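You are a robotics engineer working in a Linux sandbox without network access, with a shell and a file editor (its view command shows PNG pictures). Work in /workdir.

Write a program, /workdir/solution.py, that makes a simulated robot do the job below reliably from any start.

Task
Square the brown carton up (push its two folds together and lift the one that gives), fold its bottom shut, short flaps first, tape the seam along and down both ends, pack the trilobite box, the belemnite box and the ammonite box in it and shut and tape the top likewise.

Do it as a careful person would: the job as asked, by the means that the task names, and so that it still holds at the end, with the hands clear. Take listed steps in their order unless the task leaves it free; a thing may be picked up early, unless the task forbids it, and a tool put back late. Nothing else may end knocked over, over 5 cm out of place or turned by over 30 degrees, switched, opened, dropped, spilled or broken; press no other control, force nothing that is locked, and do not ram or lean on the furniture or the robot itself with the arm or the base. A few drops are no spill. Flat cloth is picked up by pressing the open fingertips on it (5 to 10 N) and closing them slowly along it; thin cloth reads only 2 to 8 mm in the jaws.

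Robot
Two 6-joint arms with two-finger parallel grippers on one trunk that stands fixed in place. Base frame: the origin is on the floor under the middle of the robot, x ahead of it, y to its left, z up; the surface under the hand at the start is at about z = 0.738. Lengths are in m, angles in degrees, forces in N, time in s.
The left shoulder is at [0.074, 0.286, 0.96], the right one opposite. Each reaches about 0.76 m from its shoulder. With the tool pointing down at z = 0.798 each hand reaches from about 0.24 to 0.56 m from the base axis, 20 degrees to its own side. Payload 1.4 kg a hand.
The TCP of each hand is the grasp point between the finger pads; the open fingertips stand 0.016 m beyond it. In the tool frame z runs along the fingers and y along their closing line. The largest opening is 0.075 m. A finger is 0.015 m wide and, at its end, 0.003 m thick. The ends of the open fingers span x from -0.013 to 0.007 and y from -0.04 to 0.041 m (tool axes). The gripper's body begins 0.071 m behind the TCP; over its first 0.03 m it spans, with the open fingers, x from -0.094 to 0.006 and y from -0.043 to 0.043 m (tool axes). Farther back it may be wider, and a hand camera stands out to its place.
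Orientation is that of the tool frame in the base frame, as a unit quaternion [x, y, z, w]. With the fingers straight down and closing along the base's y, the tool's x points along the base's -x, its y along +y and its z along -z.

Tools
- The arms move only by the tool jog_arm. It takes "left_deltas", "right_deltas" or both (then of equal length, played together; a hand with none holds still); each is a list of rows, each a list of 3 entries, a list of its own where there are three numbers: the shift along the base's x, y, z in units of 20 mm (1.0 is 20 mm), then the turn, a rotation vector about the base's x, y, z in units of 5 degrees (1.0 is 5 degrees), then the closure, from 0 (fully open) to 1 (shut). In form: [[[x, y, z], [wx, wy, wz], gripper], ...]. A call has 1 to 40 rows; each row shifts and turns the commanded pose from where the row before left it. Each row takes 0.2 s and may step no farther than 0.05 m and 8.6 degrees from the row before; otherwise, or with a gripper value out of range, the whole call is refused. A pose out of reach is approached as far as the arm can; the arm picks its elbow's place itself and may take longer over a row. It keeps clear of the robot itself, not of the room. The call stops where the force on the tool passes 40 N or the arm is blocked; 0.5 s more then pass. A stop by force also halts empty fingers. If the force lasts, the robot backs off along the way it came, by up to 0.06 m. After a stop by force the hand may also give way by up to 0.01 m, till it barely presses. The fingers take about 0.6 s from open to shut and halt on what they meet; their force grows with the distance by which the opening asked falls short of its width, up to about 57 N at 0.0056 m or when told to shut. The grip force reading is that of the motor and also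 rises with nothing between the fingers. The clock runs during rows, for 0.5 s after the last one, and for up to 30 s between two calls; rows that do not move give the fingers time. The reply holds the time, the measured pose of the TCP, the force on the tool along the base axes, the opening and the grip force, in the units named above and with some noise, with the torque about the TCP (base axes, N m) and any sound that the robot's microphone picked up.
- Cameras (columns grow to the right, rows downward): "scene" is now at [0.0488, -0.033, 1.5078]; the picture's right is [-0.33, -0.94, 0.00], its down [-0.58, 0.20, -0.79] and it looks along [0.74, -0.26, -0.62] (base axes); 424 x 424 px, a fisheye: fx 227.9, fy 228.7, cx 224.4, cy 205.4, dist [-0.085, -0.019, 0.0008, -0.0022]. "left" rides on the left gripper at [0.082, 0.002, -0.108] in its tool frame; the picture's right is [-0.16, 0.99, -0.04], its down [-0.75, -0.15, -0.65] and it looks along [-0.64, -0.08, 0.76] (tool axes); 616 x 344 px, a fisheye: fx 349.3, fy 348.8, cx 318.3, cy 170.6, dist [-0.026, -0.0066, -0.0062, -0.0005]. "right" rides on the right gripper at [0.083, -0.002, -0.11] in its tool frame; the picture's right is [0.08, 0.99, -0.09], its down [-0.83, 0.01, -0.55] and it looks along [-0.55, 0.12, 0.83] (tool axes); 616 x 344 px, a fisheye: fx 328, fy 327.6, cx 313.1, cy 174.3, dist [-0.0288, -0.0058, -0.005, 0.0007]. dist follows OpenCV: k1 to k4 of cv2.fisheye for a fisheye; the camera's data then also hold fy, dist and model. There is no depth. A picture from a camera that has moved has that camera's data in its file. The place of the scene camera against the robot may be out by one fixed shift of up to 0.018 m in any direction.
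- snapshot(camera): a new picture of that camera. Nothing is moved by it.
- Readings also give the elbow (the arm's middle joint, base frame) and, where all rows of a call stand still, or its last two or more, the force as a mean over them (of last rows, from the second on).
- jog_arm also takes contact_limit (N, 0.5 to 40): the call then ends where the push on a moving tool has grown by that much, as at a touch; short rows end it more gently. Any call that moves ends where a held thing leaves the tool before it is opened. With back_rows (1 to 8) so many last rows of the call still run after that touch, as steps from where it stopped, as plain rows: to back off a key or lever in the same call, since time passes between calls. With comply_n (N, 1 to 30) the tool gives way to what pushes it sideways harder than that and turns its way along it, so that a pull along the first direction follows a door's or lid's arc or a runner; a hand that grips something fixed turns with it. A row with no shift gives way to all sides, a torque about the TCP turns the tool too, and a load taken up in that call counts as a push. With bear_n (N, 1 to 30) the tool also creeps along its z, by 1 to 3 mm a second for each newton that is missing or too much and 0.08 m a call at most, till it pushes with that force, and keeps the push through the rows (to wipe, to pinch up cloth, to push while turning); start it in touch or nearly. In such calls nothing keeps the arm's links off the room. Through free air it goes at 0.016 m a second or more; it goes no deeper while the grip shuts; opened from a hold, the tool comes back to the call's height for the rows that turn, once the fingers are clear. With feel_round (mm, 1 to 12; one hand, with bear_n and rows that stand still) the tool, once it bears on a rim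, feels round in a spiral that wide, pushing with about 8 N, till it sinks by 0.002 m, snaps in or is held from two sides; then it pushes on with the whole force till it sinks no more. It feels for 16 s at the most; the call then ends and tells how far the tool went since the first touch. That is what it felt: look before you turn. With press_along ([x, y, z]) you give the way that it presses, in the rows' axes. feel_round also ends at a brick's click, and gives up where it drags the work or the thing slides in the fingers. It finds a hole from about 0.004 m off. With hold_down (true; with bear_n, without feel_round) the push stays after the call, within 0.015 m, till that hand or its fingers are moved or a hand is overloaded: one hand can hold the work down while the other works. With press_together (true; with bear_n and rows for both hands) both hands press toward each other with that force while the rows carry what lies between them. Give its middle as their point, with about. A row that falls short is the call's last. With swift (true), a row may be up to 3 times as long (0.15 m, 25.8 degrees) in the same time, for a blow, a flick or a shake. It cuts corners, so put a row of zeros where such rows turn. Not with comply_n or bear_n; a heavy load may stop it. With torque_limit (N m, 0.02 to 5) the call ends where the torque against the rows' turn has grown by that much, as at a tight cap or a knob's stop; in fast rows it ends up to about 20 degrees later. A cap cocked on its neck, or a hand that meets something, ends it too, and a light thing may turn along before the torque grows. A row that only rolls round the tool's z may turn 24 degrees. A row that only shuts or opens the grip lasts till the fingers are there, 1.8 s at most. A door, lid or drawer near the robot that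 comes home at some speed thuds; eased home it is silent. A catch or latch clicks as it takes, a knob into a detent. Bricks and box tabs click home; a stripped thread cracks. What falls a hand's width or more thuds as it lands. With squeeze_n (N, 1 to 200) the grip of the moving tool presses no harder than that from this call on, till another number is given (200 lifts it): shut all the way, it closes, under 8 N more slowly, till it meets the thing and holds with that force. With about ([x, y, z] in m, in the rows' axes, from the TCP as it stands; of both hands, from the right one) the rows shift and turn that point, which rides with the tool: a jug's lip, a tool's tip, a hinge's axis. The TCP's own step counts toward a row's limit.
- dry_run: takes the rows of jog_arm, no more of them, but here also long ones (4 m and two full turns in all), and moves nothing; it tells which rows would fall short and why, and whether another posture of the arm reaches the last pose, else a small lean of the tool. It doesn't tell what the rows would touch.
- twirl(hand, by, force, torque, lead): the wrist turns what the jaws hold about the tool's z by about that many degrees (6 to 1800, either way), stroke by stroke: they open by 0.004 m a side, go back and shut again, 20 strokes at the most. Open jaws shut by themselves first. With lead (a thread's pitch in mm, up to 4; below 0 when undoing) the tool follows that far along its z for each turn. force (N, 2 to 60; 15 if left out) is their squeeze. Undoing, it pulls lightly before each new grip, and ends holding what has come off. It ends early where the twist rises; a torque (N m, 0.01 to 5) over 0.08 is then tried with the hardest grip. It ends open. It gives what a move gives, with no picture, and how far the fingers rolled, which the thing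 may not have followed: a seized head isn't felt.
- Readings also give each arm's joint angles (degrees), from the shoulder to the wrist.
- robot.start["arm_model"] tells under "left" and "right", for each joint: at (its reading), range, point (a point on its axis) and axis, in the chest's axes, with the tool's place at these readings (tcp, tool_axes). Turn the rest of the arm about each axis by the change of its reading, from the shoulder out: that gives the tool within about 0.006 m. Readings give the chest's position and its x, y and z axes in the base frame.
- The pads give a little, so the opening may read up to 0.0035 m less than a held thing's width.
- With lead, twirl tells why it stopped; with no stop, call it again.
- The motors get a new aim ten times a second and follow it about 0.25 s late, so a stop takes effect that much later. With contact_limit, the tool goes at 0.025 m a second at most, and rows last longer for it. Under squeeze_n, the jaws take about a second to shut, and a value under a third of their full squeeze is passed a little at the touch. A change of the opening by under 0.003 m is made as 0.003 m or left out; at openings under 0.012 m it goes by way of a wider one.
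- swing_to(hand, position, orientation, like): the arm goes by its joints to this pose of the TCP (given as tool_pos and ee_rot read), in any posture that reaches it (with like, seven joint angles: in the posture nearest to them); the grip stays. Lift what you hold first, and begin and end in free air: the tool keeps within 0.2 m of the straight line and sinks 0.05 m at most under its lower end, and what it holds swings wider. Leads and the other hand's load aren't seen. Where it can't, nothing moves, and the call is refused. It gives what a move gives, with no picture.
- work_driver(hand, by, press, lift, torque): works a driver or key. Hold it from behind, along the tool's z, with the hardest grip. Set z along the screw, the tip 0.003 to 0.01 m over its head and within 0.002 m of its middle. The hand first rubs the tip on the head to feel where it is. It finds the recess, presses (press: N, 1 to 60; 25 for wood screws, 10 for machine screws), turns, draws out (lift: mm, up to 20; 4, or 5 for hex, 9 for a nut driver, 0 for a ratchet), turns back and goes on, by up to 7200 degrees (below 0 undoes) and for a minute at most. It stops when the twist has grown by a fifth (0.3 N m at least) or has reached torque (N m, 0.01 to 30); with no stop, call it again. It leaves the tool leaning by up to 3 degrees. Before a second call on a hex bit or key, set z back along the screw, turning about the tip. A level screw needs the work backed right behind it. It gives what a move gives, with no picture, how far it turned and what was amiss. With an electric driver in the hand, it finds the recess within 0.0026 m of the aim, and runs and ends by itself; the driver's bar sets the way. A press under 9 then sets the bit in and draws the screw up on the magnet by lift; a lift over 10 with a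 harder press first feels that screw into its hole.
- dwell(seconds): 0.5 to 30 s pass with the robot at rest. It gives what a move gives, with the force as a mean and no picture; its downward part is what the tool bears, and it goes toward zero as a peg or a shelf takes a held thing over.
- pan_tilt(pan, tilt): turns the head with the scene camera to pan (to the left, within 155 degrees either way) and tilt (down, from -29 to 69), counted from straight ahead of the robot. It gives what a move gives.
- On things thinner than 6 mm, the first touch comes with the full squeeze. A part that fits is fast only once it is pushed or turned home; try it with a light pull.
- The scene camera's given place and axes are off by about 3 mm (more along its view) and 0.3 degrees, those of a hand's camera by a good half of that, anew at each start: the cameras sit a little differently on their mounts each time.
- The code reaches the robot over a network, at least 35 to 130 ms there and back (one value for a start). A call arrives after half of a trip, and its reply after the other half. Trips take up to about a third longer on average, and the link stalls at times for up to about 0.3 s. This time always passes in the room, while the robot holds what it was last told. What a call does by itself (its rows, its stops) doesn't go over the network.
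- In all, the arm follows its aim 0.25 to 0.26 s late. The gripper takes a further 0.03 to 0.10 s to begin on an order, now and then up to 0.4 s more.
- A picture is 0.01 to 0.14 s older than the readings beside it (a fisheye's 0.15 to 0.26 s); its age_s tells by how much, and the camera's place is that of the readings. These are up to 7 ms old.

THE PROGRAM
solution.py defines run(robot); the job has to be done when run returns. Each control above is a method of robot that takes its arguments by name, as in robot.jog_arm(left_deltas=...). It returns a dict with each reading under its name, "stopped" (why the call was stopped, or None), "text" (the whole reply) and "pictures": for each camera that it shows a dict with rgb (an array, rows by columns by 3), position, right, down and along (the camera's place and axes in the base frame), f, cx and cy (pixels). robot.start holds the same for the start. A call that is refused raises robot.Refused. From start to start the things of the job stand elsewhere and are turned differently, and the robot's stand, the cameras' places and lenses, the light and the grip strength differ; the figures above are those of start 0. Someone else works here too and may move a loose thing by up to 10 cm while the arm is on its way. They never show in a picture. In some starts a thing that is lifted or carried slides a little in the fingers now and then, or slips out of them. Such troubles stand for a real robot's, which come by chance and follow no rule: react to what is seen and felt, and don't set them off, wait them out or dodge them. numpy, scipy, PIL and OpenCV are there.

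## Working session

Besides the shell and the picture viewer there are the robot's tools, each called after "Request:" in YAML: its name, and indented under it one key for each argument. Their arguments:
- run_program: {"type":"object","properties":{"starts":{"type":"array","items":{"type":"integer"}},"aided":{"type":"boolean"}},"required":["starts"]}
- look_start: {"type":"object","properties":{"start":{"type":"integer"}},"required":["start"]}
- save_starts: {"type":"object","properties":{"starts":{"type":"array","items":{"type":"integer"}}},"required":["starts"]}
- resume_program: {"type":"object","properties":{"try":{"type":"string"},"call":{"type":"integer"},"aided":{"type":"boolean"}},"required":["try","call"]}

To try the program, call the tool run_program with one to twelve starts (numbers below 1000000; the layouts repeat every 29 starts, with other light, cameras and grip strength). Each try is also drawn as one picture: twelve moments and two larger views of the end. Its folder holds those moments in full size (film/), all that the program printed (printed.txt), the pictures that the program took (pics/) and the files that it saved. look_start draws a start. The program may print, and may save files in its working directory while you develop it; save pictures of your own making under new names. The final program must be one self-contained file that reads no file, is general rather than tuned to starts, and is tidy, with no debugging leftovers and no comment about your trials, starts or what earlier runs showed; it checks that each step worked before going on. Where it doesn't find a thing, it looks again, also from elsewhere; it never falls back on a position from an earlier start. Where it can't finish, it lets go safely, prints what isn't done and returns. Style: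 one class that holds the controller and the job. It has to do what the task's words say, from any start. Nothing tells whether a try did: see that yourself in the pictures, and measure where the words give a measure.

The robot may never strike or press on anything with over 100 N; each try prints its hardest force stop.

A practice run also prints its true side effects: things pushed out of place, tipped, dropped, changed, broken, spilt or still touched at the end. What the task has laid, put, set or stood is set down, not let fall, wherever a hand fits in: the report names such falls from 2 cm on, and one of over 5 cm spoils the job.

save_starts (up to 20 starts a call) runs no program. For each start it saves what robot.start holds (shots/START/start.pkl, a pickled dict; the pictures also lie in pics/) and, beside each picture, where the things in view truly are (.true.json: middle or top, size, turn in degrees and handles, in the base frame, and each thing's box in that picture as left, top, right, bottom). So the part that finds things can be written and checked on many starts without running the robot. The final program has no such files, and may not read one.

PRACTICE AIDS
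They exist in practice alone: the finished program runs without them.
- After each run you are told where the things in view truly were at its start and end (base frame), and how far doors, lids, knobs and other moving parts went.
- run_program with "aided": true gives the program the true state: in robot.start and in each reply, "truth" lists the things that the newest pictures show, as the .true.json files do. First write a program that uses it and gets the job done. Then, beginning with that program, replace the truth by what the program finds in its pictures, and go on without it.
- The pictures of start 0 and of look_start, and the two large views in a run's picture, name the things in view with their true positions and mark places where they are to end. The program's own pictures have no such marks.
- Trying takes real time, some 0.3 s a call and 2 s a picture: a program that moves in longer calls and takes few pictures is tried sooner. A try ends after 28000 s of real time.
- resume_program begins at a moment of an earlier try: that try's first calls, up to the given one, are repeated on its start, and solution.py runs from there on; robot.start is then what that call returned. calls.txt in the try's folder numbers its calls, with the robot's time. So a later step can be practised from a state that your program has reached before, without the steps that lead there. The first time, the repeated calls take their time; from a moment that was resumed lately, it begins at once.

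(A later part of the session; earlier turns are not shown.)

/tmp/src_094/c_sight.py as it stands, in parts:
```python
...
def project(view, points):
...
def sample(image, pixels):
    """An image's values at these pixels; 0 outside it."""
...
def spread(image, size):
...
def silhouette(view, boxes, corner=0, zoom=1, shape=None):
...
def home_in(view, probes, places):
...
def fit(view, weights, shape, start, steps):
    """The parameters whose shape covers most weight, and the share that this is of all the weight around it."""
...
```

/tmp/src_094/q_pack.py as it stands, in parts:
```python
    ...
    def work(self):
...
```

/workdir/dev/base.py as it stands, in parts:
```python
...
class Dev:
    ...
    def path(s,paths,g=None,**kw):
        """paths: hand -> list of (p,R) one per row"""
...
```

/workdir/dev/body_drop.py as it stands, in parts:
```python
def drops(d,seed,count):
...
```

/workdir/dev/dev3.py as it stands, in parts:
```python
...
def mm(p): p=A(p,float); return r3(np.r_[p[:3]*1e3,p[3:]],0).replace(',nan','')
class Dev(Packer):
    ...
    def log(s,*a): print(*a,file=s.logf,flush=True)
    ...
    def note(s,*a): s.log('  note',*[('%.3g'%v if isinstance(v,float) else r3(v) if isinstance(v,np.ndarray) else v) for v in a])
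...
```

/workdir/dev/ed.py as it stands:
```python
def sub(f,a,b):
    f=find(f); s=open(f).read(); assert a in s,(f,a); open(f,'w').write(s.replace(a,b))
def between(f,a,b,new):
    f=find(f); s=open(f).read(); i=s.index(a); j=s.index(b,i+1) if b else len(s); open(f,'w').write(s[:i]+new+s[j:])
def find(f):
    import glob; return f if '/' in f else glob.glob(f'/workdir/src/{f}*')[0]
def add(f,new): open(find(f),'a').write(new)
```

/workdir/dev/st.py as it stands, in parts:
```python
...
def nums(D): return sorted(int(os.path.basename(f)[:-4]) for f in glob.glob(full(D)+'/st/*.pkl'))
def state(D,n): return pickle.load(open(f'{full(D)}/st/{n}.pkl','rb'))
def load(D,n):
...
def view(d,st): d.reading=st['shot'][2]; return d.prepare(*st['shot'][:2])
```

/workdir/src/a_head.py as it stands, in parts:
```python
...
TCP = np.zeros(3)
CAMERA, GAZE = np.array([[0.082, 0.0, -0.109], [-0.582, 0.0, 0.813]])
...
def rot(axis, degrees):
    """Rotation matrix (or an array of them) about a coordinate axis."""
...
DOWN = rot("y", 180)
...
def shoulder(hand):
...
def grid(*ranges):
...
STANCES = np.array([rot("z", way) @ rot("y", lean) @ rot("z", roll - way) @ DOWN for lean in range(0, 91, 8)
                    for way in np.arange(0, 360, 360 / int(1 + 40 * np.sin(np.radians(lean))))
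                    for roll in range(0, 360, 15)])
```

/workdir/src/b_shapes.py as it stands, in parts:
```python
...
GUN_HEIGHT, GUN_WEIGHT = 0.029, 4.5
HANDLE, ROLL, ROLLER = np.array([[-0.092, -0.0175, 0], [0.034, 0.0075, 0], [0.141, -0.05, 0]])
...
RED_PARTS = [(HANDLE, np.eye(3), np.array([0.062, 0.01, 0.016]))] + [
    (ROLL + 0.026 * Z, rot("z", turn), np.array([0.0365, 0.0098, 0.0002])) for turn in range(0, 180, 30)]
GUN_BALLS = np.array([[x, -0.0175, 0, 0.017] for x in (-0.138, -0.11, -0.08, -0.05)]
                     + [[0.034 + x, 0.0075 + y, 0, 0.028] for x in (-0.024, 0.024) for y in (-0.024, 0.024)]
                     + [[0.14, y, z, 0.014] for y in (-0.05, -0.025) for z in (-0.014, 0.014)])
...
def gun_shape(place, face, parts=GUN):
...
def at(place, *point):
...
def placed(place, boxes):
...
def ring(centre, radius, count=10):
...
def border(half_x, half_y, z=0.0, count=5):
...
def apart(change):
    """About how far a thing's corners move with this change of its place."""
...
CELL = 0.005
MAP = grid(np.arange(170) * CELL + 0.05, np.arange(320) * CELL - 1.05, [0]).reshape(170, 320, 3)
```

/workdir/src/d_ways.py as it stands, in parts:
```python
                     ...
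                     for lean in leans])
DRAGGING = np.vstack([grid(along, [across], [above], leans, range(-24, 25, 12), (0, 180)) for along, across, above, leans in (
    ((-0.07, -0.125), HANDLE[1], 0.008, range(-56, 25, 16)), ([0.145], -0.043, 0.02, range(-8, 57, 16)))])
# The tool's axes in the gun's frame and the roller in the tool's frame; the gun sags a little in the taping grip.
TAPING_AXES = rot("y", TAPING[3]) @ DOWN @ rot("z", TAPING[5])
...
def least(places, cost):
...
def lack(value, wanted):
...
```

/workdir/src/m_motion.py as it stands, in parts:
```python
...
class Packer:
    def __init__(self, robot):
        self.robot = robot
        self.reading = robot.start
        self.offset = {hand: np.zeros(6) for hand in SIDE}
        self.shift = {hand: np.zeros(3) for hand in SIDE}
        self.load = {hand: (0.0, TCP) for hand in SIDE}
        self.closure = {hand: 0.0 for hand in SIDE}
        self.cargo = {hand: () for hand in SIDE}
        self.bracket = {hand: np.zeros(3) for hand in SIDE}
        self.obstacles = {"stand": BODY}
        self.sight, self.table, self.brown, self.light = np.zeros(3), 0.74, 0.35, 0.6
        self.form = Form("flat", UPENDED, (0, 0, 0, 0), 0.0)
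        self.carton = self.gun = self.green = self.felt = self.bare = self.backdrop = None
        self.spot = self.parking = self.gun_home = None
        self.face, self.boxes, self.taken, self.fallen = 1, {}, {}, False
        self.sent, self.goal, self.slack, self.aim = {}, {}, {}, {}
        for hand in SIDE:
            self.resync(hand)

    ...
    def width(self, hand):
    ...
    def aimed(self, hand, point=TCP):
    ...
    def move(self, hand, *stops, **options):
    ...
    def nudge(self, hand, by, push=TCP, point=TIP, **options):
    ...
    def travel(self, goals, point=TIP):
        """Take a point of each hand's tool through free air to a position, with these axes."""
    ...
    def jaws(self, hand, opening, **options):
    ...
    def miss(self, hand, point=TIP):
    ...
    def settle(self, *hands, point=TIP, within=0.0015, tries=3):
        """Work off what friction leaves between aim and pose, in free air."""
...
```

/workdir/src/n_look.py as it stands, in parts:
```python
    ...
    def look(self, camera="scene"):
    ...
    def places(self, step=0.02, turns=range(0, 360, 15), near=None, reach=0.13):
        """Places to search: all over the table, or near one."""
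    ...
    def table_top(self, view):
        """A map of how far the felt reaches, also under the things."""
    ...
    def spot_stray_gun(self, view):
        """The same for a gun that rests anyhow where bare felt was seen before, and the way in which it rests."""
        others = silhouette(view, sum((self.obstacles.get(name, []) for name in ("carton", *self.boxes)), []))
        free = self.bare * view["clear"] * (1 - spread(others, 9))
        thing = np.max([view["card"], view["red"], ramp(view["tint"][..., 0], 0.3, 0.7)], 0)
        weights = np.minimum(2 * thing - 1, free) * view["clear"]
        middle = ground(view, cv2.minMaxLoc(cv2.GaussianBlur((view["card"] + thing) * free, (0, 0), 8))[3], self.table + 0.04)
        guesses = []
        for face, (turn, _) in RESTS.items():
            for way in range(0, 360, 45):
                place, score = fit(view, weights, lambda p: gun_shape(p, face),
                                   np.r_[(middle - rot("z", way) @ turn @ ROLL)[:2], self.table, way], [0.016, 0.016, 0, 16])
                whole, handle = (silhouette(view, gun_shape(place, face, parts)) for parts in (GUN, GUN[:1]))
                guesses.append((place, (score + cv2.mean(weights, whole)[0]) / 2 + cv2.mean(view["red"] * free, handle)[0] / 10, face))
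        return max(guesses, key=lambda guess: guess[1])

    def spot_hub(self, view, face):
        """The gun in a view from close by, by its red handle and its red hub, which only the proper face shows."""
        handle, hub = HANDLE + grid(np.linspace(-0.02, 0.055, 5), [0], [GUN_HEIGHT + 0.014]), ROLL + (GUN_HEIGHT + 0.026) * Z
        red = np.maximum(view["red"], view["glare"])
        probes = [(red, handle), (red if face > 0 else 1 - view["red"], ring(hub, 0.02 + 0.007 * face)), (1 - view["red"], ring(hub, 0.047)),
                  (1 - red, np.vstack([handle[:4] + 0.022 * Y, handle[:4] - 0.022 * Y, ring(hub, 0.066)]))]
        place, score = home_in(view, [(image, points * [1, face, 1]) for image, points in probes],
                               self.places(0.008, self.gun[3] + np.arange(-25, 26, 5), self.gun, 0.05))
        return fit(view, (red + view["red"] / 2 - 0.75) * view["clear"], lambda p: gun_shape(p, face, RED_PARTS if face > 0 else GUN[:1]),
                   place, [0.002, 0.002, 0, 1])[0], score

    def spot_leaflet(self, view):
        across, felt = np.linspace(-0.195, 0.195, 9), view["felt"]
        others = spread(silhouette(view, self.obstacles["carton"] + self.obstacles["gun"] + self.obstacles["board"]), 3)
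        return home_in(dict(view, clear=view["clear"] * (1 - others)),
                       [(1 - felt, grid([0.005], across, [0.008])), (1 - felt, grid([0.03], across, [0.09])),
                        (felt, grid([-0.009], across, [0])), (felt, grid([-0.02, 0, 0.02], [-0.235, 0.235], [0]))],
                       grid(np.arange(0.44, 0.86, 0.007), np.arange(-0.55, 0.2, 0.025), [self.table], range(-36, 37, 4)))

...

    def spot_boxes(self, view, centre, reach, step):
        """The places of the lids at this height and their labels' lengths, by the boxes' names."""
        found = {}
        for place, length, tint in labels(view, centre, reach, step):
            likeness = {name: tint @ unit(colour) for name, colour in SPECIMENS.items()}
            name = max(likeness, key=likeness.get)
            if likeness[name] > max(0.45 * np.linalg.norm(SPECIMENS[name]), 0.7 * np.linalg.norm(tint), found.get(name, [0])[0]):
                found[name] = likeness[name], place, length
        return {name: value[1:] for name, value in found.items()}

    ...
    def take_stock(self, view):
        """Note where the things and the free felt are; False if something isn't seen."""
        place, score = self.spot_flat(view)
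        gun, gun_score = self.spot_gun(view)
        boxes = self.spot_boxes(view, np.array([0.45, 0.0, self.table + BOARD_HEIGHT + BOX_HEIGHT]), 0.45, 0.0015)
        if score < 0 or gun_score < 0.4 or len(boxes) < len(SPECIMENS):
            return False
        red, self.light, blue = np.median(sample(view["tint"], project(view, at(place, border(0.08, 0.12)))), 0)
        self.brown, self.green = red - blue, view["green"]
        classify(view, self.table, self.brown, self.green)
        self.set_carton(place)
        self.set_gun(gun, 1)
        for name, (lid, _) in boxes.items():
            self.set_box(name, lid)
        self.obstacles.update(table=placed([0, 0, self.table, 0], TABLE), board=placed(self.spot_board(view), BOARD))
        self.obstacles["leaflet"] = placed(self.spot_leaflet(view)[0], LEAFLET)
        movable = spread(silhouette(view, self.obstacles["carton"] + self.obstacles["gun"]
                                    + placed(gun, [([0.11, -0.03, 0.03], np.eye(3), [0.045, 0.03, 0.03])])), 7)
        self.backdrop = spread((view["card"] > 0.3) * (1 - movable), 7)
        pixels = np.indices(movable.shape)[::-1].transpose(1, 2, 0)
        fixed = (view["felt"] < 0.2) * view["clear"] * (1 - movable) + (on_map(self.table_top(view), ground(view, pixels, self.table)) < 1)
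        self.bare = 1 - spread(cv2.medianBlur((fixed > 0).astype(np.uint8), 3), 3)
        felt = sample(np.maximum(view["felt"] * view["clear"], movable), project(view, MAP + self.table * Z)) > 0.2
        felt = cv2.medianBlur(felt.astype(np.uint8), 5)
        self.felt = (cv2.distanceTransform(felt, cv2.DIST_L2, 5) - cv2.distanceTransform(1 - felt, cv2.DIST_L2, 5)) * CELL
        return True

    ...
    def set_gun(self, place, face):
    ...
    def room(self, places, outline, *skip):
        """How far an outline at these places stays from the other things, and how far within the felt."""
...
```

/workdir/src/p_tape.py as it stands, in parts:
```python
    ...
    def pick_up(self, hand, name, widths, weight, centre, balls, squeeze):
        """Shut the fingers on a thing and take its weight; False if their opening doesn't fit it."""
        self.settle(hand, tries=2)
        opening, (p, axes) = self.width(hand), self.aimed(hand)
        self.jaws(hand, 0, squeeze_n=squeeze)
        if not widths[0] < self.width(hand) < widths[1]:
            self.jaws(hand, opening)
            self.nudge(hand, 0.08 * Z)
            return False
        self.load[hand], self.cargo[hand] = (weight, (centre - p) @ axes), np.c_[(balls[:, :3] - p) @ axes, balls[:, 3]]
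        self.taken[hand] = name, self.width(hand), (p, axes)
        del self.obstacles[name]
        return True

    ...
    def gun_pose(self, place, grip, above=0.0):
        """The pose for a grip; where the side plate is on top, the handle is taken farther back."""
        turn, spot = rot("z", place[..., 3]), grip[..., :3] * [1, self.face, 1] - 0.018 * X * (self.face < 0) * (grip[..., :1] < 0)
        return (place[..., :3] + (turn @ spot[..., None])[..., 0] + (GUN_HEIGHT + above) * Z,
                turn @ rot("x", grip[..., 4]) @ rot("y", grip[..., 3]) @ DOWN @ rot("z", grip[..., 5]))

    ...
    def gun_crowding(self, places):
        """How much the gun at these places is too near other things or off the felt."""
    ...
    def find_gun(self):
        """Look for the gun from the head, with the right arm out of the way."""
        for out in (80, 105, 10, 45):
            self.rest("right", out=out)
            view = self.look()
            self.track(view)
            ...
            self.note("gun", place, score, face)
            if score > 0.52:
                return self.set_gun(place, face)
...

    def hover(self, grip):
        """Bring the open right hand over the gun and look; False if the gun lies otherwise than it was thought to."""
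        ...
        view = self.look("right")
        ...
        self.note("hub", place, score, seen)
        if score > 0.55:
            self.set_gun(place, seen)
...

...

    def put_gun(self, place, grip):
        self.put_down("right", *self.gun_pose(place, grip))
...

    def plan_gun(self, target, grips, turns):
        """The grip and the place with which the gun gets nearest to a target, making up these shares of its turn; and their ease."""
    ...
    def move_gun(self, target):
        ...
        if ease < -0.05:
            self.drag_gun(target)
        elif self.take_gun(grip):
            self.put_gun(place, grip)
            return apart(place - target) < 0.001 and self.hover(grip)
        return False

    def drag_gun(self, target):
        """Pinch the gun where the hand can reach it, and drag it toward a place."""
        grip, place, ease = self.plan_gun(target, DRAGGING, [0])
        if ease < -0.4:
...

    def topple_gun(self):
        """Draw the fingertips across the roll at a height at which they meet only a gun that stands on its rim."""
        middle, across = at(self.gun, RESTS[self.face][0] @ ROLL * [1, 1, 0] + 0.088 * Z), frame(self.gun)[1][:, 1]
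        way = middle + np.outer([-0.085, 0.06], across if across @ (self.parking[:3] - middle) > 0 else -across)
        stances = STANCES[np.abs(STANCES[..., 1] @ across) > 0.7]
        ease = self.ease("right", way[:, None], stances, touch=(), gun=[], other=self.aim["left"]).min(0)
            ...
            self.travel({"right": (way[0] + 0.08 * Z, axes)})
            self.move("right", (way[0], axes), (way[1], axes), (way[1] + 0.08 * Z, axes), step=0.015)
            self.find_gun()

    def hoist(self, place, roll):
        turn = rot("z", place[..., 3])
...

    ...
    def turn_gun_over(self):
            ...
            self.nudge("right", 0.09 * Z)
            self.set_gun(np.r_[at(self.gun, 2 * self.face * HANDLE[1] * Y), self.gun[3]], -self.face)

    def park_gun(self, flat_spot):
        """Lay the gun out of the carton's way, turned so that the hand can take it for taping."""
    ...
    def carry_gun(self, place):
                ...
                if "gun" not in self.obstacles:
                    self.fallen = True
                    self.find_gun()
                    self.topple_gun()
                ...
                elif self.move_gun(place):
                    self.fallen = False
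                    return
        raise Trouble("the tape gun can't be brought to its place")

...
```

```bash
cd /workdir && grep -E '^==|TROUBLE|note|^!|STOP|NEAR|gun=' runs/095*/log.txt | sed -E 's/ q\[[^]]*\]//' | cut -c1-150 | head -70
```

```text
  note gun [0.641,-0.556,0.733,327.5] 0.72390556 4
161 t316 travel<topple_gun r [656,-462,899] e[-2,5,-2] w0  gun=[636,-554,782,147,90]
162 t321 topple_gun<carry_gun r [583,-594,909] e[4,-6,8] w0  NEAR {'r:gun': -34} gun=[573,-667,761,-156,178]
  note gun [0.574,-0.673,0.733,208] 0.6511359 -1
! plan_gun ([-62,-18,-5,24,0,180] [470,-590,733,40] -10.3) 
! plan_gun ([145,-43,20,8,24,0] [470,-590,733,208] 0.212) 
165 t331 travel<drag_gun r [470,-780,837] e[2,5,0] w75  gun=[574,-667,761,-156,177] clo=[615,-761,760,0,0]
166 t332 drag_gun<move_gun r [467,-774,781] e[1,5,-1] w75  gun=[573,-667,761,-155,178]
167 t336 jaws<drag_gun r [469,-774,779] e[2,4,-2] w29  gun=[571,-664,764,-151,176] clo=[616,-761,760,0,0]
168 t338 drag_gun<move_gun r [360,-691,775] e[-2,5,-7] w28  gun=[518,-698,768,157,173]
169 t340 jaws<drag_gun r [360,-695,777] e[-2,2,-5] w75  gun=[520,-699,763,159,179]
  note gun [0.523,-0.698,0.733,158] 0.7105893 -1
! plan_gun ([-62,-18,-5,24,0,180] [470,-590,733,40] -9.46) 
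! plan_gun ([145,-43,20,8,0,180] [470,-590,733,158] 0.929) 
175 t355 jaws<drag_gun r [376,-680,778] e[3,4,-4] w36  gun=[522,-710,762,150,179]
176 t358 drag_gun<move_gun r [320,-577,779] e[1,-1,-3] w33  gun=[456,-642,762,136,180]
  note gun [0.461,-0.641,0.733,135.5] 0.8218941 -1
! plan_gun ([-62,-18,-5,24,0,180] [470,-590,733,40] -6.55) 
! plan_gun ([145,-43,20,-8,0,180] [470,-590,733,136] 0.911) 
183 t372 jaws<drag_gun r [327,-566,781] e[-1,4,0] w34  gun=[442,-662,761,120,175]
184 t374 drag_gun<move_gun r [336,-522,781] e[0,-2,-1] w34  gun=[443,-628,762,117,179]
185 t376 jaws<drag_gun r [336,-522,781] e[0,-2,-1] w75  gun=[444,-628,762,117,180]
  note gun [0.449,-0.629,0.733,116] 0.821587 -1
! plan_gun ([-62,-18,-5,24,0,180] [470,-590,733,40] 0.169) 
  note hub [0.469,-0.687,0.733,116.325] 0.9938947 -1
! plan_gun ([-62,-18,-5,24,0,180] [470,-590,733,40] -7.48) 
! plan_gun ([145,-43,20,-8,0,180] [470,-590,733,116] 0.537) 
193 t390 drag_gun<move_gun r [362,-571,806] e[-3,5,24] w75  gun=[444,-626,765,116,177]
194 t396 jaws<drag_gun r [368,-570,806] e[2,6,25] w0  gun=[432,-630,761,111,174]
195 t398 drag_gun<move_gun r [380,-488,806] e[13,-9,25] w0  gun=[405,-572,761,81,174]
196 t399 jaws<drag_gun r [377,-483,804] e[10,-3,23] w75  gun=[397,-552,761,55,174]
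197 t401 drag_gun<move_gun r [375,-479,847] e[7,2,1] w75  gun=[398,-554,760,55,176]
198 t403 travel<rest r [105,-565,993] e[-2,1,3] w75  gun=[397,-553,760,55,175]
  # 199 scene  gun=[397,-554,760,55,176]
  note gun [0.401,-0.556,0.733,51.5] 0.6966509 -1
! plan_gun ([-62,-18,-5,-12,0,0] [470,-590,733,40] 1) 
200 t411 travel<hover r [349,-619,841] e[0,3,-1] w67  gun=[394,-552,760,55,174]
  # 202 right  gun=[395,-553,760,55,176]
  note hub [0.395,-0.554,0.733,31.862] 0.63549143 1
! plan_gun ([-62,-18,-5,-12,0,0] [490,-610,733,20] 0.947) 
203 t414 travel<hover r [323,-596,839] e[-1,2,-3] w67  gun=[394,-553,760,55,176]
  # 205 right  gun=[393,-552,760,55,175]
  note hub [0.362,-0.535,0.733,52.55] 0.79231584 1
! plan_gun ([-62,-18,-5,-12,0,0] [490,-610,733,20] 0.947) 
206 t417 travel<hover r [309,-599,840] e[-3,2,-2] w67  gun=[393,-552,760,55,176]
  # 208 right  gun=[391,-551,760,55,175]
  note hub [0.383,-0.539,0.733,42.419] 0.83366835 1
209 t420 travel<take_gun r [353,-587,810] e[0,2,-1] w67  gun=[391,-551,760,54,175]
210 t421 take_gun<move_gun r [345,-589,754] e[-4,5,-3] w67  gun=[391,-550,760,56,175]
211 t422 settle<pick_up r [347,-594,756] e[-2,0,-1] w67  gun=[392,-551,760,56,175]
212 t423 settle<pick_up r [349,-593,756] e[0,1,0] w67  gun=[392,-551,760,56,176]
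213 t425 jaws<pick_up r [347,-591,757] e[-2,3,0] w56  NEAR {'r:gun': -18} gun=[397,-550,760,49,176]
214 t426 jaws<pick_up r [347,-591,757] e[-2,3,1] w67  gun=[397,-549,760,49,176]
! plan_gun ([-62,-18,-5,-12,0,0] [490,-610,733,20] 0.947) 
  note hub [0.398,-0.52,0.733,40.2] 0.7484925 1
220 t433 take_gun<move_gun r [366,-574,801] e[4,-1,44] w66  gun=[398,-551,761,49,174]
221 t434 settle<pick_up r [375,-588,793] e[13,-15,36] w67  gun=[404,-566,761,59,174]
222 t434 settle<pick_up r [384,-599,793] e[22,-25,37] w67  gun=[414,-576,761,59,174]
  STOP  row 1 (right hand): the force on the tool passed its limit at 40 N (the readings are from after the stop); the commande 
226 t439 jaws<pick_up l [448,-143,891] e[0,2,-7] F[-1,2,-18] w45  gun=[435,-591,760,60,176]
226 t439 jaws<pick_up r [387,-601,802] e[25,-28,45] w60  NEAR {'r:gun': -18}
! plan_gun ([-62,-18,-5,-12,0,0] [490,-610,733,20] 0.947) 
  note hub [0.465,-0.561,0.733,55.2] 0.7758368 -1
! plan_gun ([-62,-18,-5,-12,0,0] [470,-590,733,40] 1) 
  note hub [0.432,-0.596,0.733,59.838] 0.9568728 -1
! plan_gun ([-62,-18,-5,-12,0,0] [470,-590,733,40] 0.53) 
  note hub [0.433,-0.594,0.733,60.025] 0.9743151 -1
242 t457 jaws<pick_up r [379,-653,759] e[1,1,2] w22  NEAR {'r:gun': -18} gun=[436,-592,760,60,176]
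243 t459 take_gun<move_gun r [388,-645,786] e[6,5,4] w24  gun=[433,-591,762,63,178]
  STOP  row 1 (right hand): the held thing left the tool; the commanded pose is now the measured one 
```

```bash
cd /workdir && grep -E '^==|TROUBLE|note|^!|STOP|NEAR|gun=' runs/095*/log.txt | sed -E 's/ q\[[^]]*\]//' | cut -c1-130 | tail -n +70 | head -40; python3 - <<'E'
import sys; sys.path.insert(0,'/workdir/dev')
from st import *
for n in (149,): print([(k,t['centre'],t.get('size'),t['n']) for k,t in state('094_start2041',n)['truth'].items() if 'cloth' in k])
E
```

```text
  STOP  row 1 (right hand): the held thing left the tool; the commanded pose is now the measured one 
248 t464 let_go<travel r [389,-645,793] e[-1,0,0] w0  bbf=89 ftf=1 gun=[432,-593,760,64,176]
  note gun [0.437,-0.595,0.733,61] 0.7152246 -1
  note gun [0.437,-0.595,0.733,61] 0.71561253 -1
! plan_gun ([-62,-18,-5,-12,0,0] [470,-590,733,40] 0.492) 
  note hub [0.431,-0.596,0.733,63.05] 0.9801049 -1
263 t503 jaws<pick_up r [379,-658,757] e[0,1,0] w22  NEAR {'r:gun': -18} gun=[433,-593,760,64,176]
264 t504 take_gun<move_gun r [381,-650,776] e[-1,3,-6] w22  gun=[433,-592,794,63,176]
265 t506 travel<put_down r [402,-621,776] e[0,3,-6] w22  gun=[470,-586,794,41,176]
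266 t508 put_down<put_gun r [399,-627,760] e[1,1,3] w22  gun=[473,-589,765,40,176]
267 t509 let_go<put_down r [403,-623,741] e[1,1,0] w22  gun=[472,-589,760,40,176]
269 t511 put_down<put_gun r [407,-626,832] e[5,-1,0] w66  gun=[471,-588,760,40,176]
  # 272 right  gun=[469,-586,760,40,174]
  note hub [0.445,-0.566,0.733,38.706] 0.85291034 1
! plan_gun ([-62,-18,-5,-12,0,0] [490,-610,733,20] 0.947) 
  # 275 right  gun=[470,-587,760,39,176]
  note hub [0.474,-0.542,0.733,37.056] 0.5026131 1
  note gun [0.475,-0.591,0.733,34.5] 0.77162015 -1
! plan_gun ([-62,-18,-5,-12,0,0] [470,-590,733,40] 1) 
278 t528 travel<hover r [406,-634,841] e[0,5,-1] w68  gun=[466,-585,760,39,176]
  # 280 right  gun=[464,-583,760,39,174]
  note hub [0.443,-0.562,0.733,36.675] 0.85337794 1
! plan_gun ([-62,-18,-5,-12,0,0] [490,-610,733,20] 0.947) 
281 t532 travel<hover r [376,-608,837] e[0,4,-4] w68  gun=[464,-583,760,39,175]
  # 283 right  gun=[464,-584,760,39,176]
  note hub [0.485,-0.565,0.733,39.419] 0.97254753 -1
! plan_gun ([-62,-18,-5,-12,0,0] [470,-590,733,40] 1) 
284 t535 travel<hover r [422,-614,843] e[1,4,1] w68  gun=[463,-582,760,39,175]
  # 286 right  gun=[463,-583,760,39,176]
  note hub [0.453,-0.552,0.733,35.487] 0.66841775 1
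! plan_gun ([-62,-18,-5,-12,0,0] [490,-610,733,20] 0.947) 
287 t538 travel<hover r [384,-599,839] e[-1,1,-3] w68  gun=[463,-583,760,38,176]
  # 289 right  gun=[461,-581,760,38,174]
  note hub [0.458,-0.588,0.733,38.062] 0.9525932 -1
TROUBLE the tape gun can't be brought to its place
[('polishing cloth', [0.616, -0.749, 0.761], None, 146)]
```

```bash
cd /workdir && grep -o '^[0-9]* \|clo=[^ ]*' runs/095*/log.txt | grep -B1 clo | tr '\n' ' '; echo; cat runs/09[34]_*/log.txt | grep -E '^  note [0-9.]+ 1$' | awk '{printf "%.1f\n",$2}' | sort | uniq -c | tr '\n' ' '; cat > /tmp/e.py <<'E'
import sys; sys.path.insert(0,'/workdir/dev')
from ed import *
between('n_','    def spot_hub','    def spot_leaflet','''    def spot_hub(self, view):
        """The gun on its proper face in a view from close by, by its red handle and its red hub."""
        handle, hub = HANDLE + grid(np.linspace(-0.02, 0.055, 5), [0], [GUN_HEIGHT + 0.014]), ROLL + (GUN_HEIGHT + 0.026) * Z
        red = np.maximum(view["red"], view["glare"])
        place, score = home_in(view, [(red, handle), (red, ring(hub, 0.027)), (1 - view["red"], ring(hub, 0.047)),
                                      (1 - red, np.vstack([handle[:4] + 0.022 * Y, handle[:4] - 0.022 * Y, ring(hub, 0.066)]))],
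                               self.places(0.008, self.gun[3] + np.arange(-25, 26, 5), self.gun, 0.05))
        return fit(view, (red + view["red"] / 2 - 0.75) * view["clear"], lambda p: gun_shape(p, 1, RED_PARTS), place, [0.002, 0.002, 0, 1])[0], score

''')
between('p_','    def hover','    def put_gun','''    def check_gun(self, grip):
        """Look at the gun, from the open right hand if that can be done; False if it lies otherwise than it was thought to."""
        before, face, self.closure["right"] = self.gun, self.face, 0.1
        if face == 1:
            p, axes = self.gun_pose(before, grip, 0.1)
            self.travel({"right": (np.r_[(at(before, -0.03 * X) - axes @ (CAMERA + 0.22 * GAZE))[:2], p[2]], axes)}, TCP)
            place, score = self.spot_hub(self.look("right"))
            self.note("hub", place, score)
            self.set_gun(place if score > 0.55 else before, 1)
        if face != 1 or score <= 0.55:
            self.find_gun()
        return self.face == face and apart(self.gun - before) < 0.03

    def take_gun(self, grip):
        """Look at the gun and pick it up; False if that didn't work."""
        if not self.check_gun(grip):
            return False
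        self.travel({"right": self.gun_pose(self.gun, grip, 0.07)}, TCP)
        self.move("right", self.gun_pose(self.gun, grip), point=TCP, step=0.018)
        middle = self.gun + [0, 0, GUN_HEIGHT, 0]
        if not self.pick_up("right", "gun", (0.015, 0.028), GUN_WEIGHT, at(middle, 0.03 * X),
                            np.c_[at(middle, GUN_BALLS[:, :3] * [1, self.face, 1]), GUN_BALLS[:, 3]], 200):
            self.find_gun()
            return False
        self.gun_home = self.gun if self.gun_home is None else self.gun_home
        self.nudge("right", 0.04 * Z, step=0.012)
        return True

''')
sub('p_','and self.hover(grip)','and self.check_gun(grip)')
sub('p_','''        self.settle(hand, tries=2)
        opening, (p, axes) = self.width(hand), self.aimed(hand)
        self.jaws(hand, 0, squeeze_n=squeeze)
''','''        opening, (p, axes) = self.width(hand), self.aimed(hand)
        if self.miss(hand)[2] < 0.015:
            self.settle(hand, tries=2)
            self.jaws(hand, 0, squeeze_n=squeeze)
''')
sub('p_','self.drag_gun(target)','self.drag_gun()')
sub('p_','''    def drag_gun(self, target):
        """Pinch the gun where the hand can reach it, and drag it toward a place."""
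        grip, place, ease = self.plan_gun(target, DRAGGING, [0])''','''    def drag_gun(self):
        """Pinch the gun where the hand can reach it, and drag it nearer."""
        grip, place, ease = self.plan_gun(np.r_[shoulder("right")[:2] + [0.27, -0.17], self.gun[2:]], DRAGGING, [0])''')
sub('p_','''        way = middle + np.outer([-0.085, 0.06], across if across @ (self.parking[:3] - middle) > 0 else -across)
''','''        sides = self.gun + np.outer([0.11, -0.11], np.r_[across, 0])
        landing = np.minimum(*self.room(sides, border(0.11, 0.04, 0.02), "gun"))
        across = least([across, -across], np.linalg.norm(sides[:, :3] - shoulder("right"), axis=1) + 3 * lack(landing, 0.02))
        way = middle + np.outer([-0.085, 0.04], across)
''')
sub('p_','(way[1] + 0.08 * Z, axes), step=0.015)','(way[1] + 0.06 * Z, axes), step=0.01)')
sub('p_','''self.gun[3]], -self.face)
''','''self.gun[3]], -self.face)
        self.find_gun()
''')
sub('p_','''                    self.fallen = True
''','')
sub('p_','''                    self.fallen = False
''','')
sub('m_','self.face, self.boxes, self.taken, self.fallen = 1, {}, {}, False','self.face, self.boxes, self.taken = 1, {}, {}')
E
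python3 /tmp/e.py; dev/re; cat > dev/gl <<'E'
#!/bin/bash
# gun log of a run
grep -E '^==|TROUBLE|note|^!|STOP|MARGIN|clo=|(topple_gun<|jaws<|drag_gun<|#).*gun=' /workdir/runs/$1*/log.txt | sed -E 's/ q\[[^]]*\]//; s/NEAR ..r:gun.: -[0-9]+.//; s/([0-9]\.[0-9]{3})[0-9]+/\1/g; s/,0?\.?7[345][0-9],/,/g; s/_gun//g; s/  +/ /g; s/\b0\././g' | cut -c1-130
E
chmod +x dev/gl
```

```text
165  clo=[615,-761,760,0,0] -- 167  clo=[616,-761,760,0,0] --   clo=[534,-823,755,0,0] 
      2 0.6       2 0.7       1 0.8      50 0.9      50 1.0 
```

Request:
resume_program:
  try: "094_start2040"
  call: 228
  aided: true

```text
start 2040: the program ran to its end; ended at 805 s after 179 calls; force stops 0; side effects: polish cloth was pushed out of place; loan back bottom is still touched; loan front bottom is still touched; picture: runs/096_start2040/film.png
truly, at the start (base frame, m): brown carton middle [0.409, -0.191, 0.743], turned -77.0 degrees; trilobite box middle [0.61, 0.071, 0.767], turned -76.0 degrees; brown carton inside top [0.37, -0.2, 0.814], turned -77.0 degrees; belemnite box middle [0.465, 0.027, 0.767], turned -174.0 degrees; ammonite box middle [0.545, 0.059, 0.767], turned 107.0 degrees; brown carton left bottom flap middle [0.327, -0.179, 0.749], turned to 0.0 degrees (shut 90.0, open 0.0); brown carton front bottom flap middle [0.33, -0.21, 0.743], turned to 0.0 degrees (shut 90.0, open 0.0); brown carton left wall middle [0.402, -0.162, 0.749], turned to 2.0 degrees (shut 90.0, open 0.0); brown carton back bottom flap middle [0.362, -0.346, 0.752], turned to 0.0 degrees (shut 90.0, open 0.0); brown carton left top flap middle [0.477, -0.144, 0.749], turned to 0.0 degrees (shut 90.0, open 0.0); brown carton back wall middle [0.441, -0.327, 0.752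], turned to 178.0 degrees (shut 90.0, open 0.0); brown carton front top flap middle [0.488, -0.172, 0.743], turned to 0.0 degrees (shut 90.0, open 0.0); brown carton back top flap middle [0.52, -0.309, 0.752], turned to 0.0 degrees (shut 90.0, open 0.0); loan board middle [0.545, 0.059, 0.747], turned -69.0 degrees
truly, at the end (base frame, m): brown carton middle [0.524, -0.207, 0.857], turned 102.0 degrees; trilobite box middle [0.61, 0.071, 0.767], turned -76.0 degrees; brown carton inside top [0.454, -0.222, 0.897], turned 102.0 degrees; belemnite box middle [0.465, 0.027, 0.767], turned -174.0 degrees; ammonite box middle [0.545, 0.059, 0.767], turned 107.0 degrees; brown carton right wall middle [0.432, -0.121, 0.857], turned to 88.8 degrees (shut 90.0, open 0.0); brown carton front bottom flap middle [0.489, -0.214, 0.903], turned to 90.3 degrees (shut 90.0, open 0.0); brown carton back bottom flap middle [0.418, -0.227, 0.903], turned to 90.3 degrees (shut 90.0, open 0.0); brown carton back wall middle [0.383, -0.234, 0.857], turned to 91.2 degrees (shut 90.0, open 0.0); brown carton left bottom flap middle [0.468, -0.285, 0.899], turned to 90.0 degrees (shut 90.0, open 0.0); brown carton right top flap middle [0.433, -0.121, 0.78], turned to 0.0 degrees (shut 90.0, open 0.0); brown carton front top flap middle [0.524, -0.207, 0.776], turned to 0.3 degrees (shut 90.0, open 0.0); brown carton back top flap middle [0.383, -0.234, 0.776], turned to 0.0 degrees (shut 90.0, open 0.0); brown carton left wall middle [0.474, -0.32, 0.857], turned to 88.8 degrees (shut 90.0, open 0.0); brown carton left top flap middle [0.474, -0.319, 0.78], turned to 1.2 degrees (shut 90.0, open 0.0); loan board middle [0.545, 0.059, 0.747], turned -69.0 degrees
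truly, parts that move: brown carton left bottom flap turns from 90 (shut) to 0 (open) degrees: 0 at the start, 0 to 112 on the way, 90 at the end; brown carton front bottom flap turns from 90 (shut) to 0 (open) degrees: 0 at the start, 0 to 90.4 on the way, 90.3 at the end; brown carton left wall turns from 90 (shut) to 0 (open) degrees: 2 at the start, 2 to 135 on the way, 88.8 at the end; brown carton back bottom flap turns from 90 (shut) to 0 (open) degrees: 0 at the start, -12.1 to 90.4 on the way, 90.3 at the end; brown carton left top flap turns from 90 (shut) to 0 (open) degrees: 0 at the start, 0 to 1.4 on the way, 1.2 at the end; brown carton back wall turns from 90 (shut) to 0 (open) degrees: 178 at the start, 45 to 178 on the way, 91.2 at the end; brown carton front top flap turns from 90 (shut) to 0 (open) degrees: 0 at the start, -2.3 to 2.2 on the way, 0.3 at the end; brown carton back top flap turns from 90 (shut) to 0 (open) degrees: 0 at the start, -0.1 to 4.2 on the way, 0 at the end
```

```bash
cd /workdir && dev/gl 096 | head -90
```

```text
 note gun [.556,-.723,.74,122] .744 -1
231 t434 travel<topple r [472,-732,907] e[0,4,-1] w0 gun=[550,-724,770,122,180] clo=[516,-846,766,0,0]
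 note gun [.555,-.723,.74,122] .741 -1
! plan ([-62,-18,-5,24,0,180] [407,-666,20] -10.3) 
! plan ([145,-43,20,8,0,180] [375,-521,122] .9) 
237 t454 jaws<drag r [442,-618,785] e[0,6,-4] w36 gun=[542,-728,770,113,176]
238 t458 drag<move r [263,-424,790] e[2,-4,1] w33 gun=[343,-547,769,104,175]
239 t459 jaws<drag r [264,-422,790] e[2,-2,1] w75 gun=[344,-548,768,104,176]
240 t460 drag<move r [269,-428,856] e[5,-3,2] w75 gun=[345,-548,768,104,176]
 note gun [.347,-.549,.74,103] .824 -1
! plan ([-62,-18,-5,-8,0,180] [407,-666,20] .586) 
 note gun [.345,-.55,.74,103] .830 -1
248 t475 settle<pick_up r [347,-629,763] e[1,3,-1] w67 gun=[339,-551,768,104,175] clo=[429,-829,762,0,0]
249 t476 jaws<pick_up r [347,-630,764] e[1,2,0] w22 gun=[349,-550,769,103,177]
255 t486 jaws<let_go r [325,-677,749] e[0,0,2] w66 right hand out of reach,:row 1 (row 1: the arm can't take that pose from this p
 note gun [.407,-.667,.74,12.5] .771 -1
262 t503 jaws<pick_up r [301,-671,764] e[0,1,-1] w22 gun=[406,-662,768,14,176]
264 t508 jaws<turn_over r [392,-647,924] e[-3,5,-12] w22 gun=[471,-644,859,14,137]
269 t522 jaws<let_go r [303,-670,746] e[-3,1,-4] w66 gun=[394,-642,770,12,0]
 note gun [.394,-.641,.74,13] .752 1
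! plan ([-62,-18,-5,-12,0,0] [427,-646,10] 1) 
 note hub [.396,-.641,.74,12.725] .974
280 t540 jaws<pick_up r [338,-671,763] e[-1,0,-1] w22 gun=[393,-641,770,12,0]
 note hub [.426,-.647,.74,10.131] .961
== recovered 289
 note hub [.425,-.649,.74,10.669] .978
296 t562 jaws<pick_up r [382,-674,766] e[0,1,0] w22 gun=[426,-649,770,11,0]
 # 300 scene gun=[494,-432,1033,53,91]
== drop 0 300
 note gun [.413,-.583,.74,139] .830 -1
307 t592 topple<carry r [419,-523,884] e[1,1,-4] w0 gun=[408,-588,768,137,176]
 note gun [.409,-.586,.74,138] .837 -1
! plan ([-62,-18,-5,24,0,180] [407,-666,20] .537) 
 note gun [.408,-.588,.74,137.5] .837 -1
316 t609 jaws<pick_up r [454,-655,762] e[-1,0,-2] w22 gun=[410,-589,769,138,177]
 STOP row 2 (right hand): the held thing left the tool; the commanded pose is now the measured one 
 note gun [.411,-.583,.74,138] .840 -1
 note gun [.411,-.584,.74,138] .841 -1
! plan ([-62,-18,-5,24,0,180] [407,-666,20] .537) 
 note gun [.411,-.583,.74,138] .842 -1
335 t647 jaws<pick_up r [458,-652,764] e[-1,-3,0] w22 gun=[413,-584,768,139,176]
341 t659 jaws<let_go r [316,-681,751] e[-2,-1,1] w66 right hand out of reach,:row 1 (row 1: the arm can't take that pose from this
 note gun [.405,-.667,.74,12] .774 -1
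348 t677 jaws<pick_up r [300,-669,764] e[1,2,-1] w22 gun=[408,-662,769,13,176]
350 t682 jaws<turn_over r [388,-646,924] e[-6,6,-12] w22 gun=[470,-644,857,13,138]
355 t697 jaws<let_go r [299,-666,747] e[-5,5,-3] w66 gun=[396,-641,770,12,0]
 note gun [.398,-.64,.74,11] .732 1
! plan ([-62,-18,-5,-12,0,0] [427,-646,10] 1) 
 note hub [.398,-.64,.74,12.5] .974
366 t714 jaws<pick_up r [345,-671,765] e[4,-1,1] w22 gun=[397,-642,770,12,0]
 note hub [.425,-.647,.74,10.344] .962
== recovered 376
 note hub [.423,-.648,.74,10.631] .974
383 t738 jaws<pick_up r [382,-675,767] e[1,-1,0] w22 gun=[428,-649,770,10,0]
 # 388 scene gun=[484,-390,979,33,90]
== drop 1 388
 note gun [.525,-.641,.74,282] .755 4
395 t772 topple<carry r [479,-614,882] e[0,2,-6] w0 gun=[466,-653,790,125,90]
 note gun [.432,-.602,.74,130] .721 3
399 t787 topple<carry r [417,-645,883] e[1,0,-5] w0 gun=[427,-685,790,148,90]
 note gun [.371,-.659,.74,134] .464 3
 note gun [.371,-.657,.74,135] .464 3
 note gun [.364,-.535,.74,122] .027 3
 note gun [.306,-.75,.74,228] .316 2
TROUBLE the tape gun isn't to be seen
```

```bash
cd /workdir/dev && python3 t_stray.py 096/2040:$(ls ../runs/096*/st | sort -n | tail -6 | sed 's/.pkl//' | sed -n '1p;2p;3p;5p' | tr '\n' ',' | sed 's/,$//')
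```

```text
2040 393 [525,-641,740,282] 0.76 4 true ('[484,-390,979,33,90]', 388) 2.2s
2040 397 [432,-602,740,130] 0.72 3 true ('[466,-653,790,125,90]', 395) 2.4s
2040 401 [371,-659,740,134] 0.46 3 true ('[427,-685,790,148,90]', 399) 2.2s
2040 405 [364,-535,740,122] 0.03 3 true ('[427,-685,790,148,90]', 399) 2.5s
```

View /tmp/a.png

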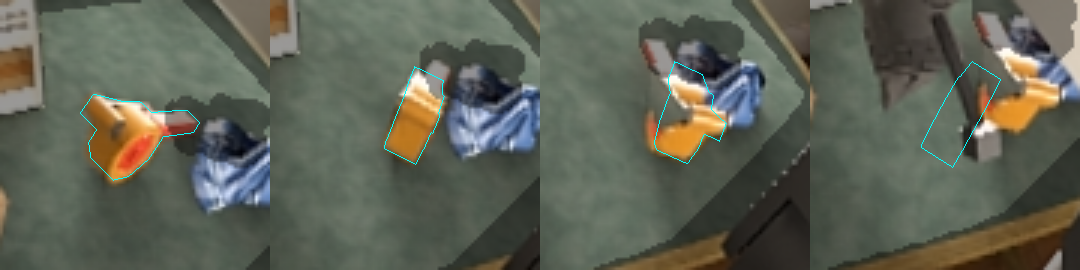

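```bash
cd /workdir
cat > /tmp/e.py <<'E'
import sys; sys.path.insert(0,'/workdir/dev')
from ed import *
between('d_','DRAGGING =',"# The tool's axes in the gun's frame",'''DRAGGING = np.vstack([grid((-0.07, -0.125), [HANDLE[1]], [0.008], range(-56, 25, 16), range(-24, 25, 12), (0, 180)),
                      grid([0.145], [-0.043], [0.02], range(-8, 57, 16), range(-24, 25, 12), (15, 195))])
''')
sub('p_','@ DOWN @ rot("z", grip[..., 5]))','@ DOWN @ rot("z", self.face * grip[..., 5]))')
sub('p_','''        grip, place, ease = self.plan_gun(np.r_[shoulder("right")[:2] + [0.27, -0.17], self.gun[2:]], DRAGGING, [0])
''','''        ways = np.c_[ring(TCP, 0.22, 24), np.zeros(24)]
        crowding = sum(self.gun_crowding(self.gun + share * ways) for share in (0.2, 0.4, 0.7))
        far = np.linalg.norm((self.gun + ways)[:, :2] - shoulder("right")[:2] - [0.25, -0.15], axis=1)
        grip, place, ease = self.plan_gun(self.gun + least(ways, 2 * crowding + far), DRAGGING, [0])
''')
sub('p_','and drag it nearer."""','and drag it nearer, past the other things."""')
between('p_','        way = middle + np.outer([-0.085, 0.04], across)','    def hoist','''        way = middle + np.outer([-0.095, -0.04, 0.05], across) + np.outer([0, 0, 0.028], Z)
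        stances = STANCES[np.abs(STANCES[..., 1] @ across) > 0.6]
        ease = self.ease("right", way[::2, None], stances, touch=(), gun=[], other=self.aim["left"]).min(0)
        if ease.max() > -0.3:
            axes = least(stances, lack(ease, 0.5) - stances[..., 2] @ (across / 3 - Z) + np.abs(stances[..., 0] @ across) / 4)
            self.closure["right"] = 1.0
            self.travel({"right": (way[0] + 0.08 * Z, axes)})
            self.move("right", (way[0], axes))
            self.move("right", *[(p, axes) for p in (*way[1:], way[2] + 0.05 * Z)], step=0.048)
            self.find_gun()

''')
sub('p_','"""Draw the fingertips across','"""Draw the fingertips briskly across')
sub('n_','''        return max(guesses, key=lambda guess: guess[1])
''','''        place, score, face = max(guesses, key=lambda guess: guess[1])
        return place, score + cv2.mean(view["card"] * free, silhouette(view, gun_shape(place, face)))[0] / 3, face
''')
sub('p_','if score > 0.52:','if score > 0.55:')
sub('n_','    def spot_boxes','''    def spot_clutter(self, view):
        """Boxes around what else lies on the felt."""
        known = spread(silhouette(view, sum((self.obstacles[name] for name in ("carton", "gun", "leaflet", "board", *self.boxes)), [])), 11)
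        other = sample((1 - view["felt"]) * view["clear"] * (1 - known), project(view, MAP + (self.table + 0.02) * Z)) > 0.6
        other = cv2.morphologyEx(cv2.medianBlur(other * self.table_top(view), 5), cv2.MORPH_OPEN, np.ones((9, 9)))
        rectangles = [cv2.minAreaRect(contour[..., ::-1].copy()) for contour in cv2.findContours(other, cv2.RETR_EXTERNAL, cv2.CHAIN_APPROX_NONE)[0]]
        return [(MAP[0, 0] + np.r_[np.array(middle) * CELL, self.table + 0.02], rot("z", turn), np.r_[np.array(size) * CELL / 2, 0.02])
                for middle, size, turn in rectangles]

    def spot_boxes''')
sub('n_','''        movable = spread(silhouette(view, self.obstacles["carton"] + self.obstacles["gun"]
                                    + placed(gun, [([0.11, -0.03, 0.03], np.eye(3), [0.045, 0.03, 0.03])])), 7)
''','''        self.obstacles["clutter"] = self.spot_clutter(view)
        movable = spread(silhouette(view, self.obstacles["carton"] + self.obstacles["gun"]
                                    + placed(gun, [([0.11, -0.03, 0.03], np.eye(3), [0.045, 0.03, 0.03])])), 7)
''')
E
python3 /tmp/e.py; dev/re; cat > dev/t_clut.py <<'E'
from st import *
seen=set(); ims=[]
for D in sorted(sum((glob.glob('/workdir/runs/'+g) for g in sys.argv[1:]),[]))[::-1]:
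    if D[-4:] in seen: continue
    ns=[n for n in nums(D) if n<90 and os.path.exists(f'{D}/v{n:03d}_scene.png')]
    try: sv=[n for n in ns if state(D,n)['shot'][3].startswith('survey')]
    except Exception: continue
    if not sv or sv[-1]==ns[-1]: continue
    seen.add(D[-4:]); n1=[n for n in ns if n>sv[-1]][0]; e=load(D,n1); v=view(e,state(D,sv[-1])); ok=e.take_stock(v); T=state(D,nums(D)[-1])['truth']
    print(D[-4:],[mm(b[0][:2])+mm(b[2][:2]) for b in e.obstacles.get('clutter',[])],[k[:6]+mm(t['centre'][:2]) for k,t in T.items() if not any(w in k for w in('brown','box','gun','board','leaf')) and 'centre' in t])
E
cd dev; python3 t_clut.py '078*' '079*' '081*' '09[134]*' | tr -d "'"
```

```text
2059 [[550,-923][125,74], [630,378][176,275]] [polish[543,-927]]
2052 [[611,-908][119,75]] [polish[600,-895]]
2043 [[768,478][68,128], [570,-705][112,67], [467,-980][40,62], [475,465][50,90]] [polish[568,-716]]
2041 [[725,460][85,170], [621,-744][119,67], [398,428][105,72]] [polish[616,-749]]
2040 [[520,-840][110,70]] [polish[515,-840]]
2038 [[535,-786][117,67], [500,-1040][10,30], [498,419][181,84]] [polish[542,-793]]
2034 [[705,-822][112,65], [342,-704][49,350]] [polish[704,-824]]
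2033 [[605,-835][111,74]] [polish[603,-824]]
2051 [[517,-913][123,71]] [polish[517,-922]]
2050 [[570,-769][115,67]] [polish[573,-782]]
2049 [[428,-839][114,67], [398,402][114,144]] [polish[434,-846]]
2035 [[872,-835][40,22], [398,-881][121,68], [623,362][137,286]] [polish[399,-878]]
2031 [[552,-671][112,70]] [polish[555,-673]]
2030 [[552,-924][125,74], [614,356][154,252]] [polish[543,-927]]
2048 [[618,-693][98,62], [488,-965][55,92]] [polish[622,-687]]
2046 [[489,-775][122,71]] [polish[491,-772]]
2045 [[550,-920][115,75], [618,368][139,240]] [polish[545,-900]]
2042 [[570,-903][109,72]] [polish[568,-896]]
2036 [[850,-885][40,25], [379,-878][121,68], [415,355][115,140]] [polish[377,-881]]
2039 [[525,-817][115,69], [552,418][107,194]] [polish[520,-815]]
2044 [[763,-1005][30,52], [521,-735][112,69], [462,-992][32,52]] [polish[538,-758]]
2037 [[502,-883][99,69]] [polish[492,-871]]
2032 [[483,-747][119,71], [585,453][76,263]] [polish[487,-745]]
```

```bash
cd /workdir && cat > /tmp/e.py <<'E'
import sys; sys.path.insert(0,'/workdir/dev')
from ed import *
between('n_','    def spot_clutter','    def spot_boxes','''    def spot_clutter(self, view):
        """Boxes around what else lies there with felt all round it."""
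        known = spread(silhouette(view, sum((self.obstacles[name] for name in ("carton", "gun", "leaflet", "board", *self.boxes)), [])), 11)
        other = sample((1 - view["felt"]) * view["clear"] * (1 - known), project(view, MAP + (self.table + 0.02) * Z)) > 0.6
        other = cv2.morphologyEx(cv2.medianBlur(other * self.table_top(view), 5), cv2.MORPH_OPEN, np.ones((9, 9)))
        boxes = []
        for contour in cv2.findContours(other.T.copy(), cv2.RETR_EXTERNAL, cv2.CHAIN_APPROX_NONE)[0]:
            middle, size, turn = cv2.minAreaRect(contour)
            place, half = np.r_[MAP[0, 0, :2] + np.array(middle) * CELL, self.table + 0.02, turn], np.array(size) * CELL / 2
            if sample(view["felt"], project(view, at(place, border(*half + 0.015)))).mean() > 0.7 and half.max() < 0.2:
                boxes += placed(place, [(TCP, np.eye(3), np.r_[half, 0.02])])
        return boxes

''')
E
python3 /tmp/e.py; dev/re; cd dev; python3 t_clut.py '078*' '079*' '081*' '09[134]*' | tr -d "'" | sed 's/ \[polish.*//' | tr '\n' ' '
```

```text
2059 [[550,-923][125,74]] 2052 [[611,-908][119,75]] 2043 [[768,478][68,128], [570,-705][112,67]] 2041 [[725,460][85,170], [621,-744][119,67]] 2040 [[520,-840][110,70]] 2038 [[535,-786][117,67]] 2034 [[705,-822][112,65]] 2033 [[605,-835][111,74]] 2051 [[517,-913][123,71]] 2050 [[570,-769][115,67]] 2049 [[428,-839][114,67]] 2035 [[398,-881][121,68]] 2031 [[552,-671][112,70]] 2030 [[552,-924][125,74]] 2048 [[618,-693][98,62]] 2046 [[489,-775][122,71]] 2045 [[550,-920][115,75]] 2042 [[570,-903][109,72]] 2036 [[379,-878][121,68]] 2039 [[525,-817][115,69]] 2044 [[521,-735][112,69]] 2037 [[502,-883][99,69]] 2032 [[483,-747][119,71]] 
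```

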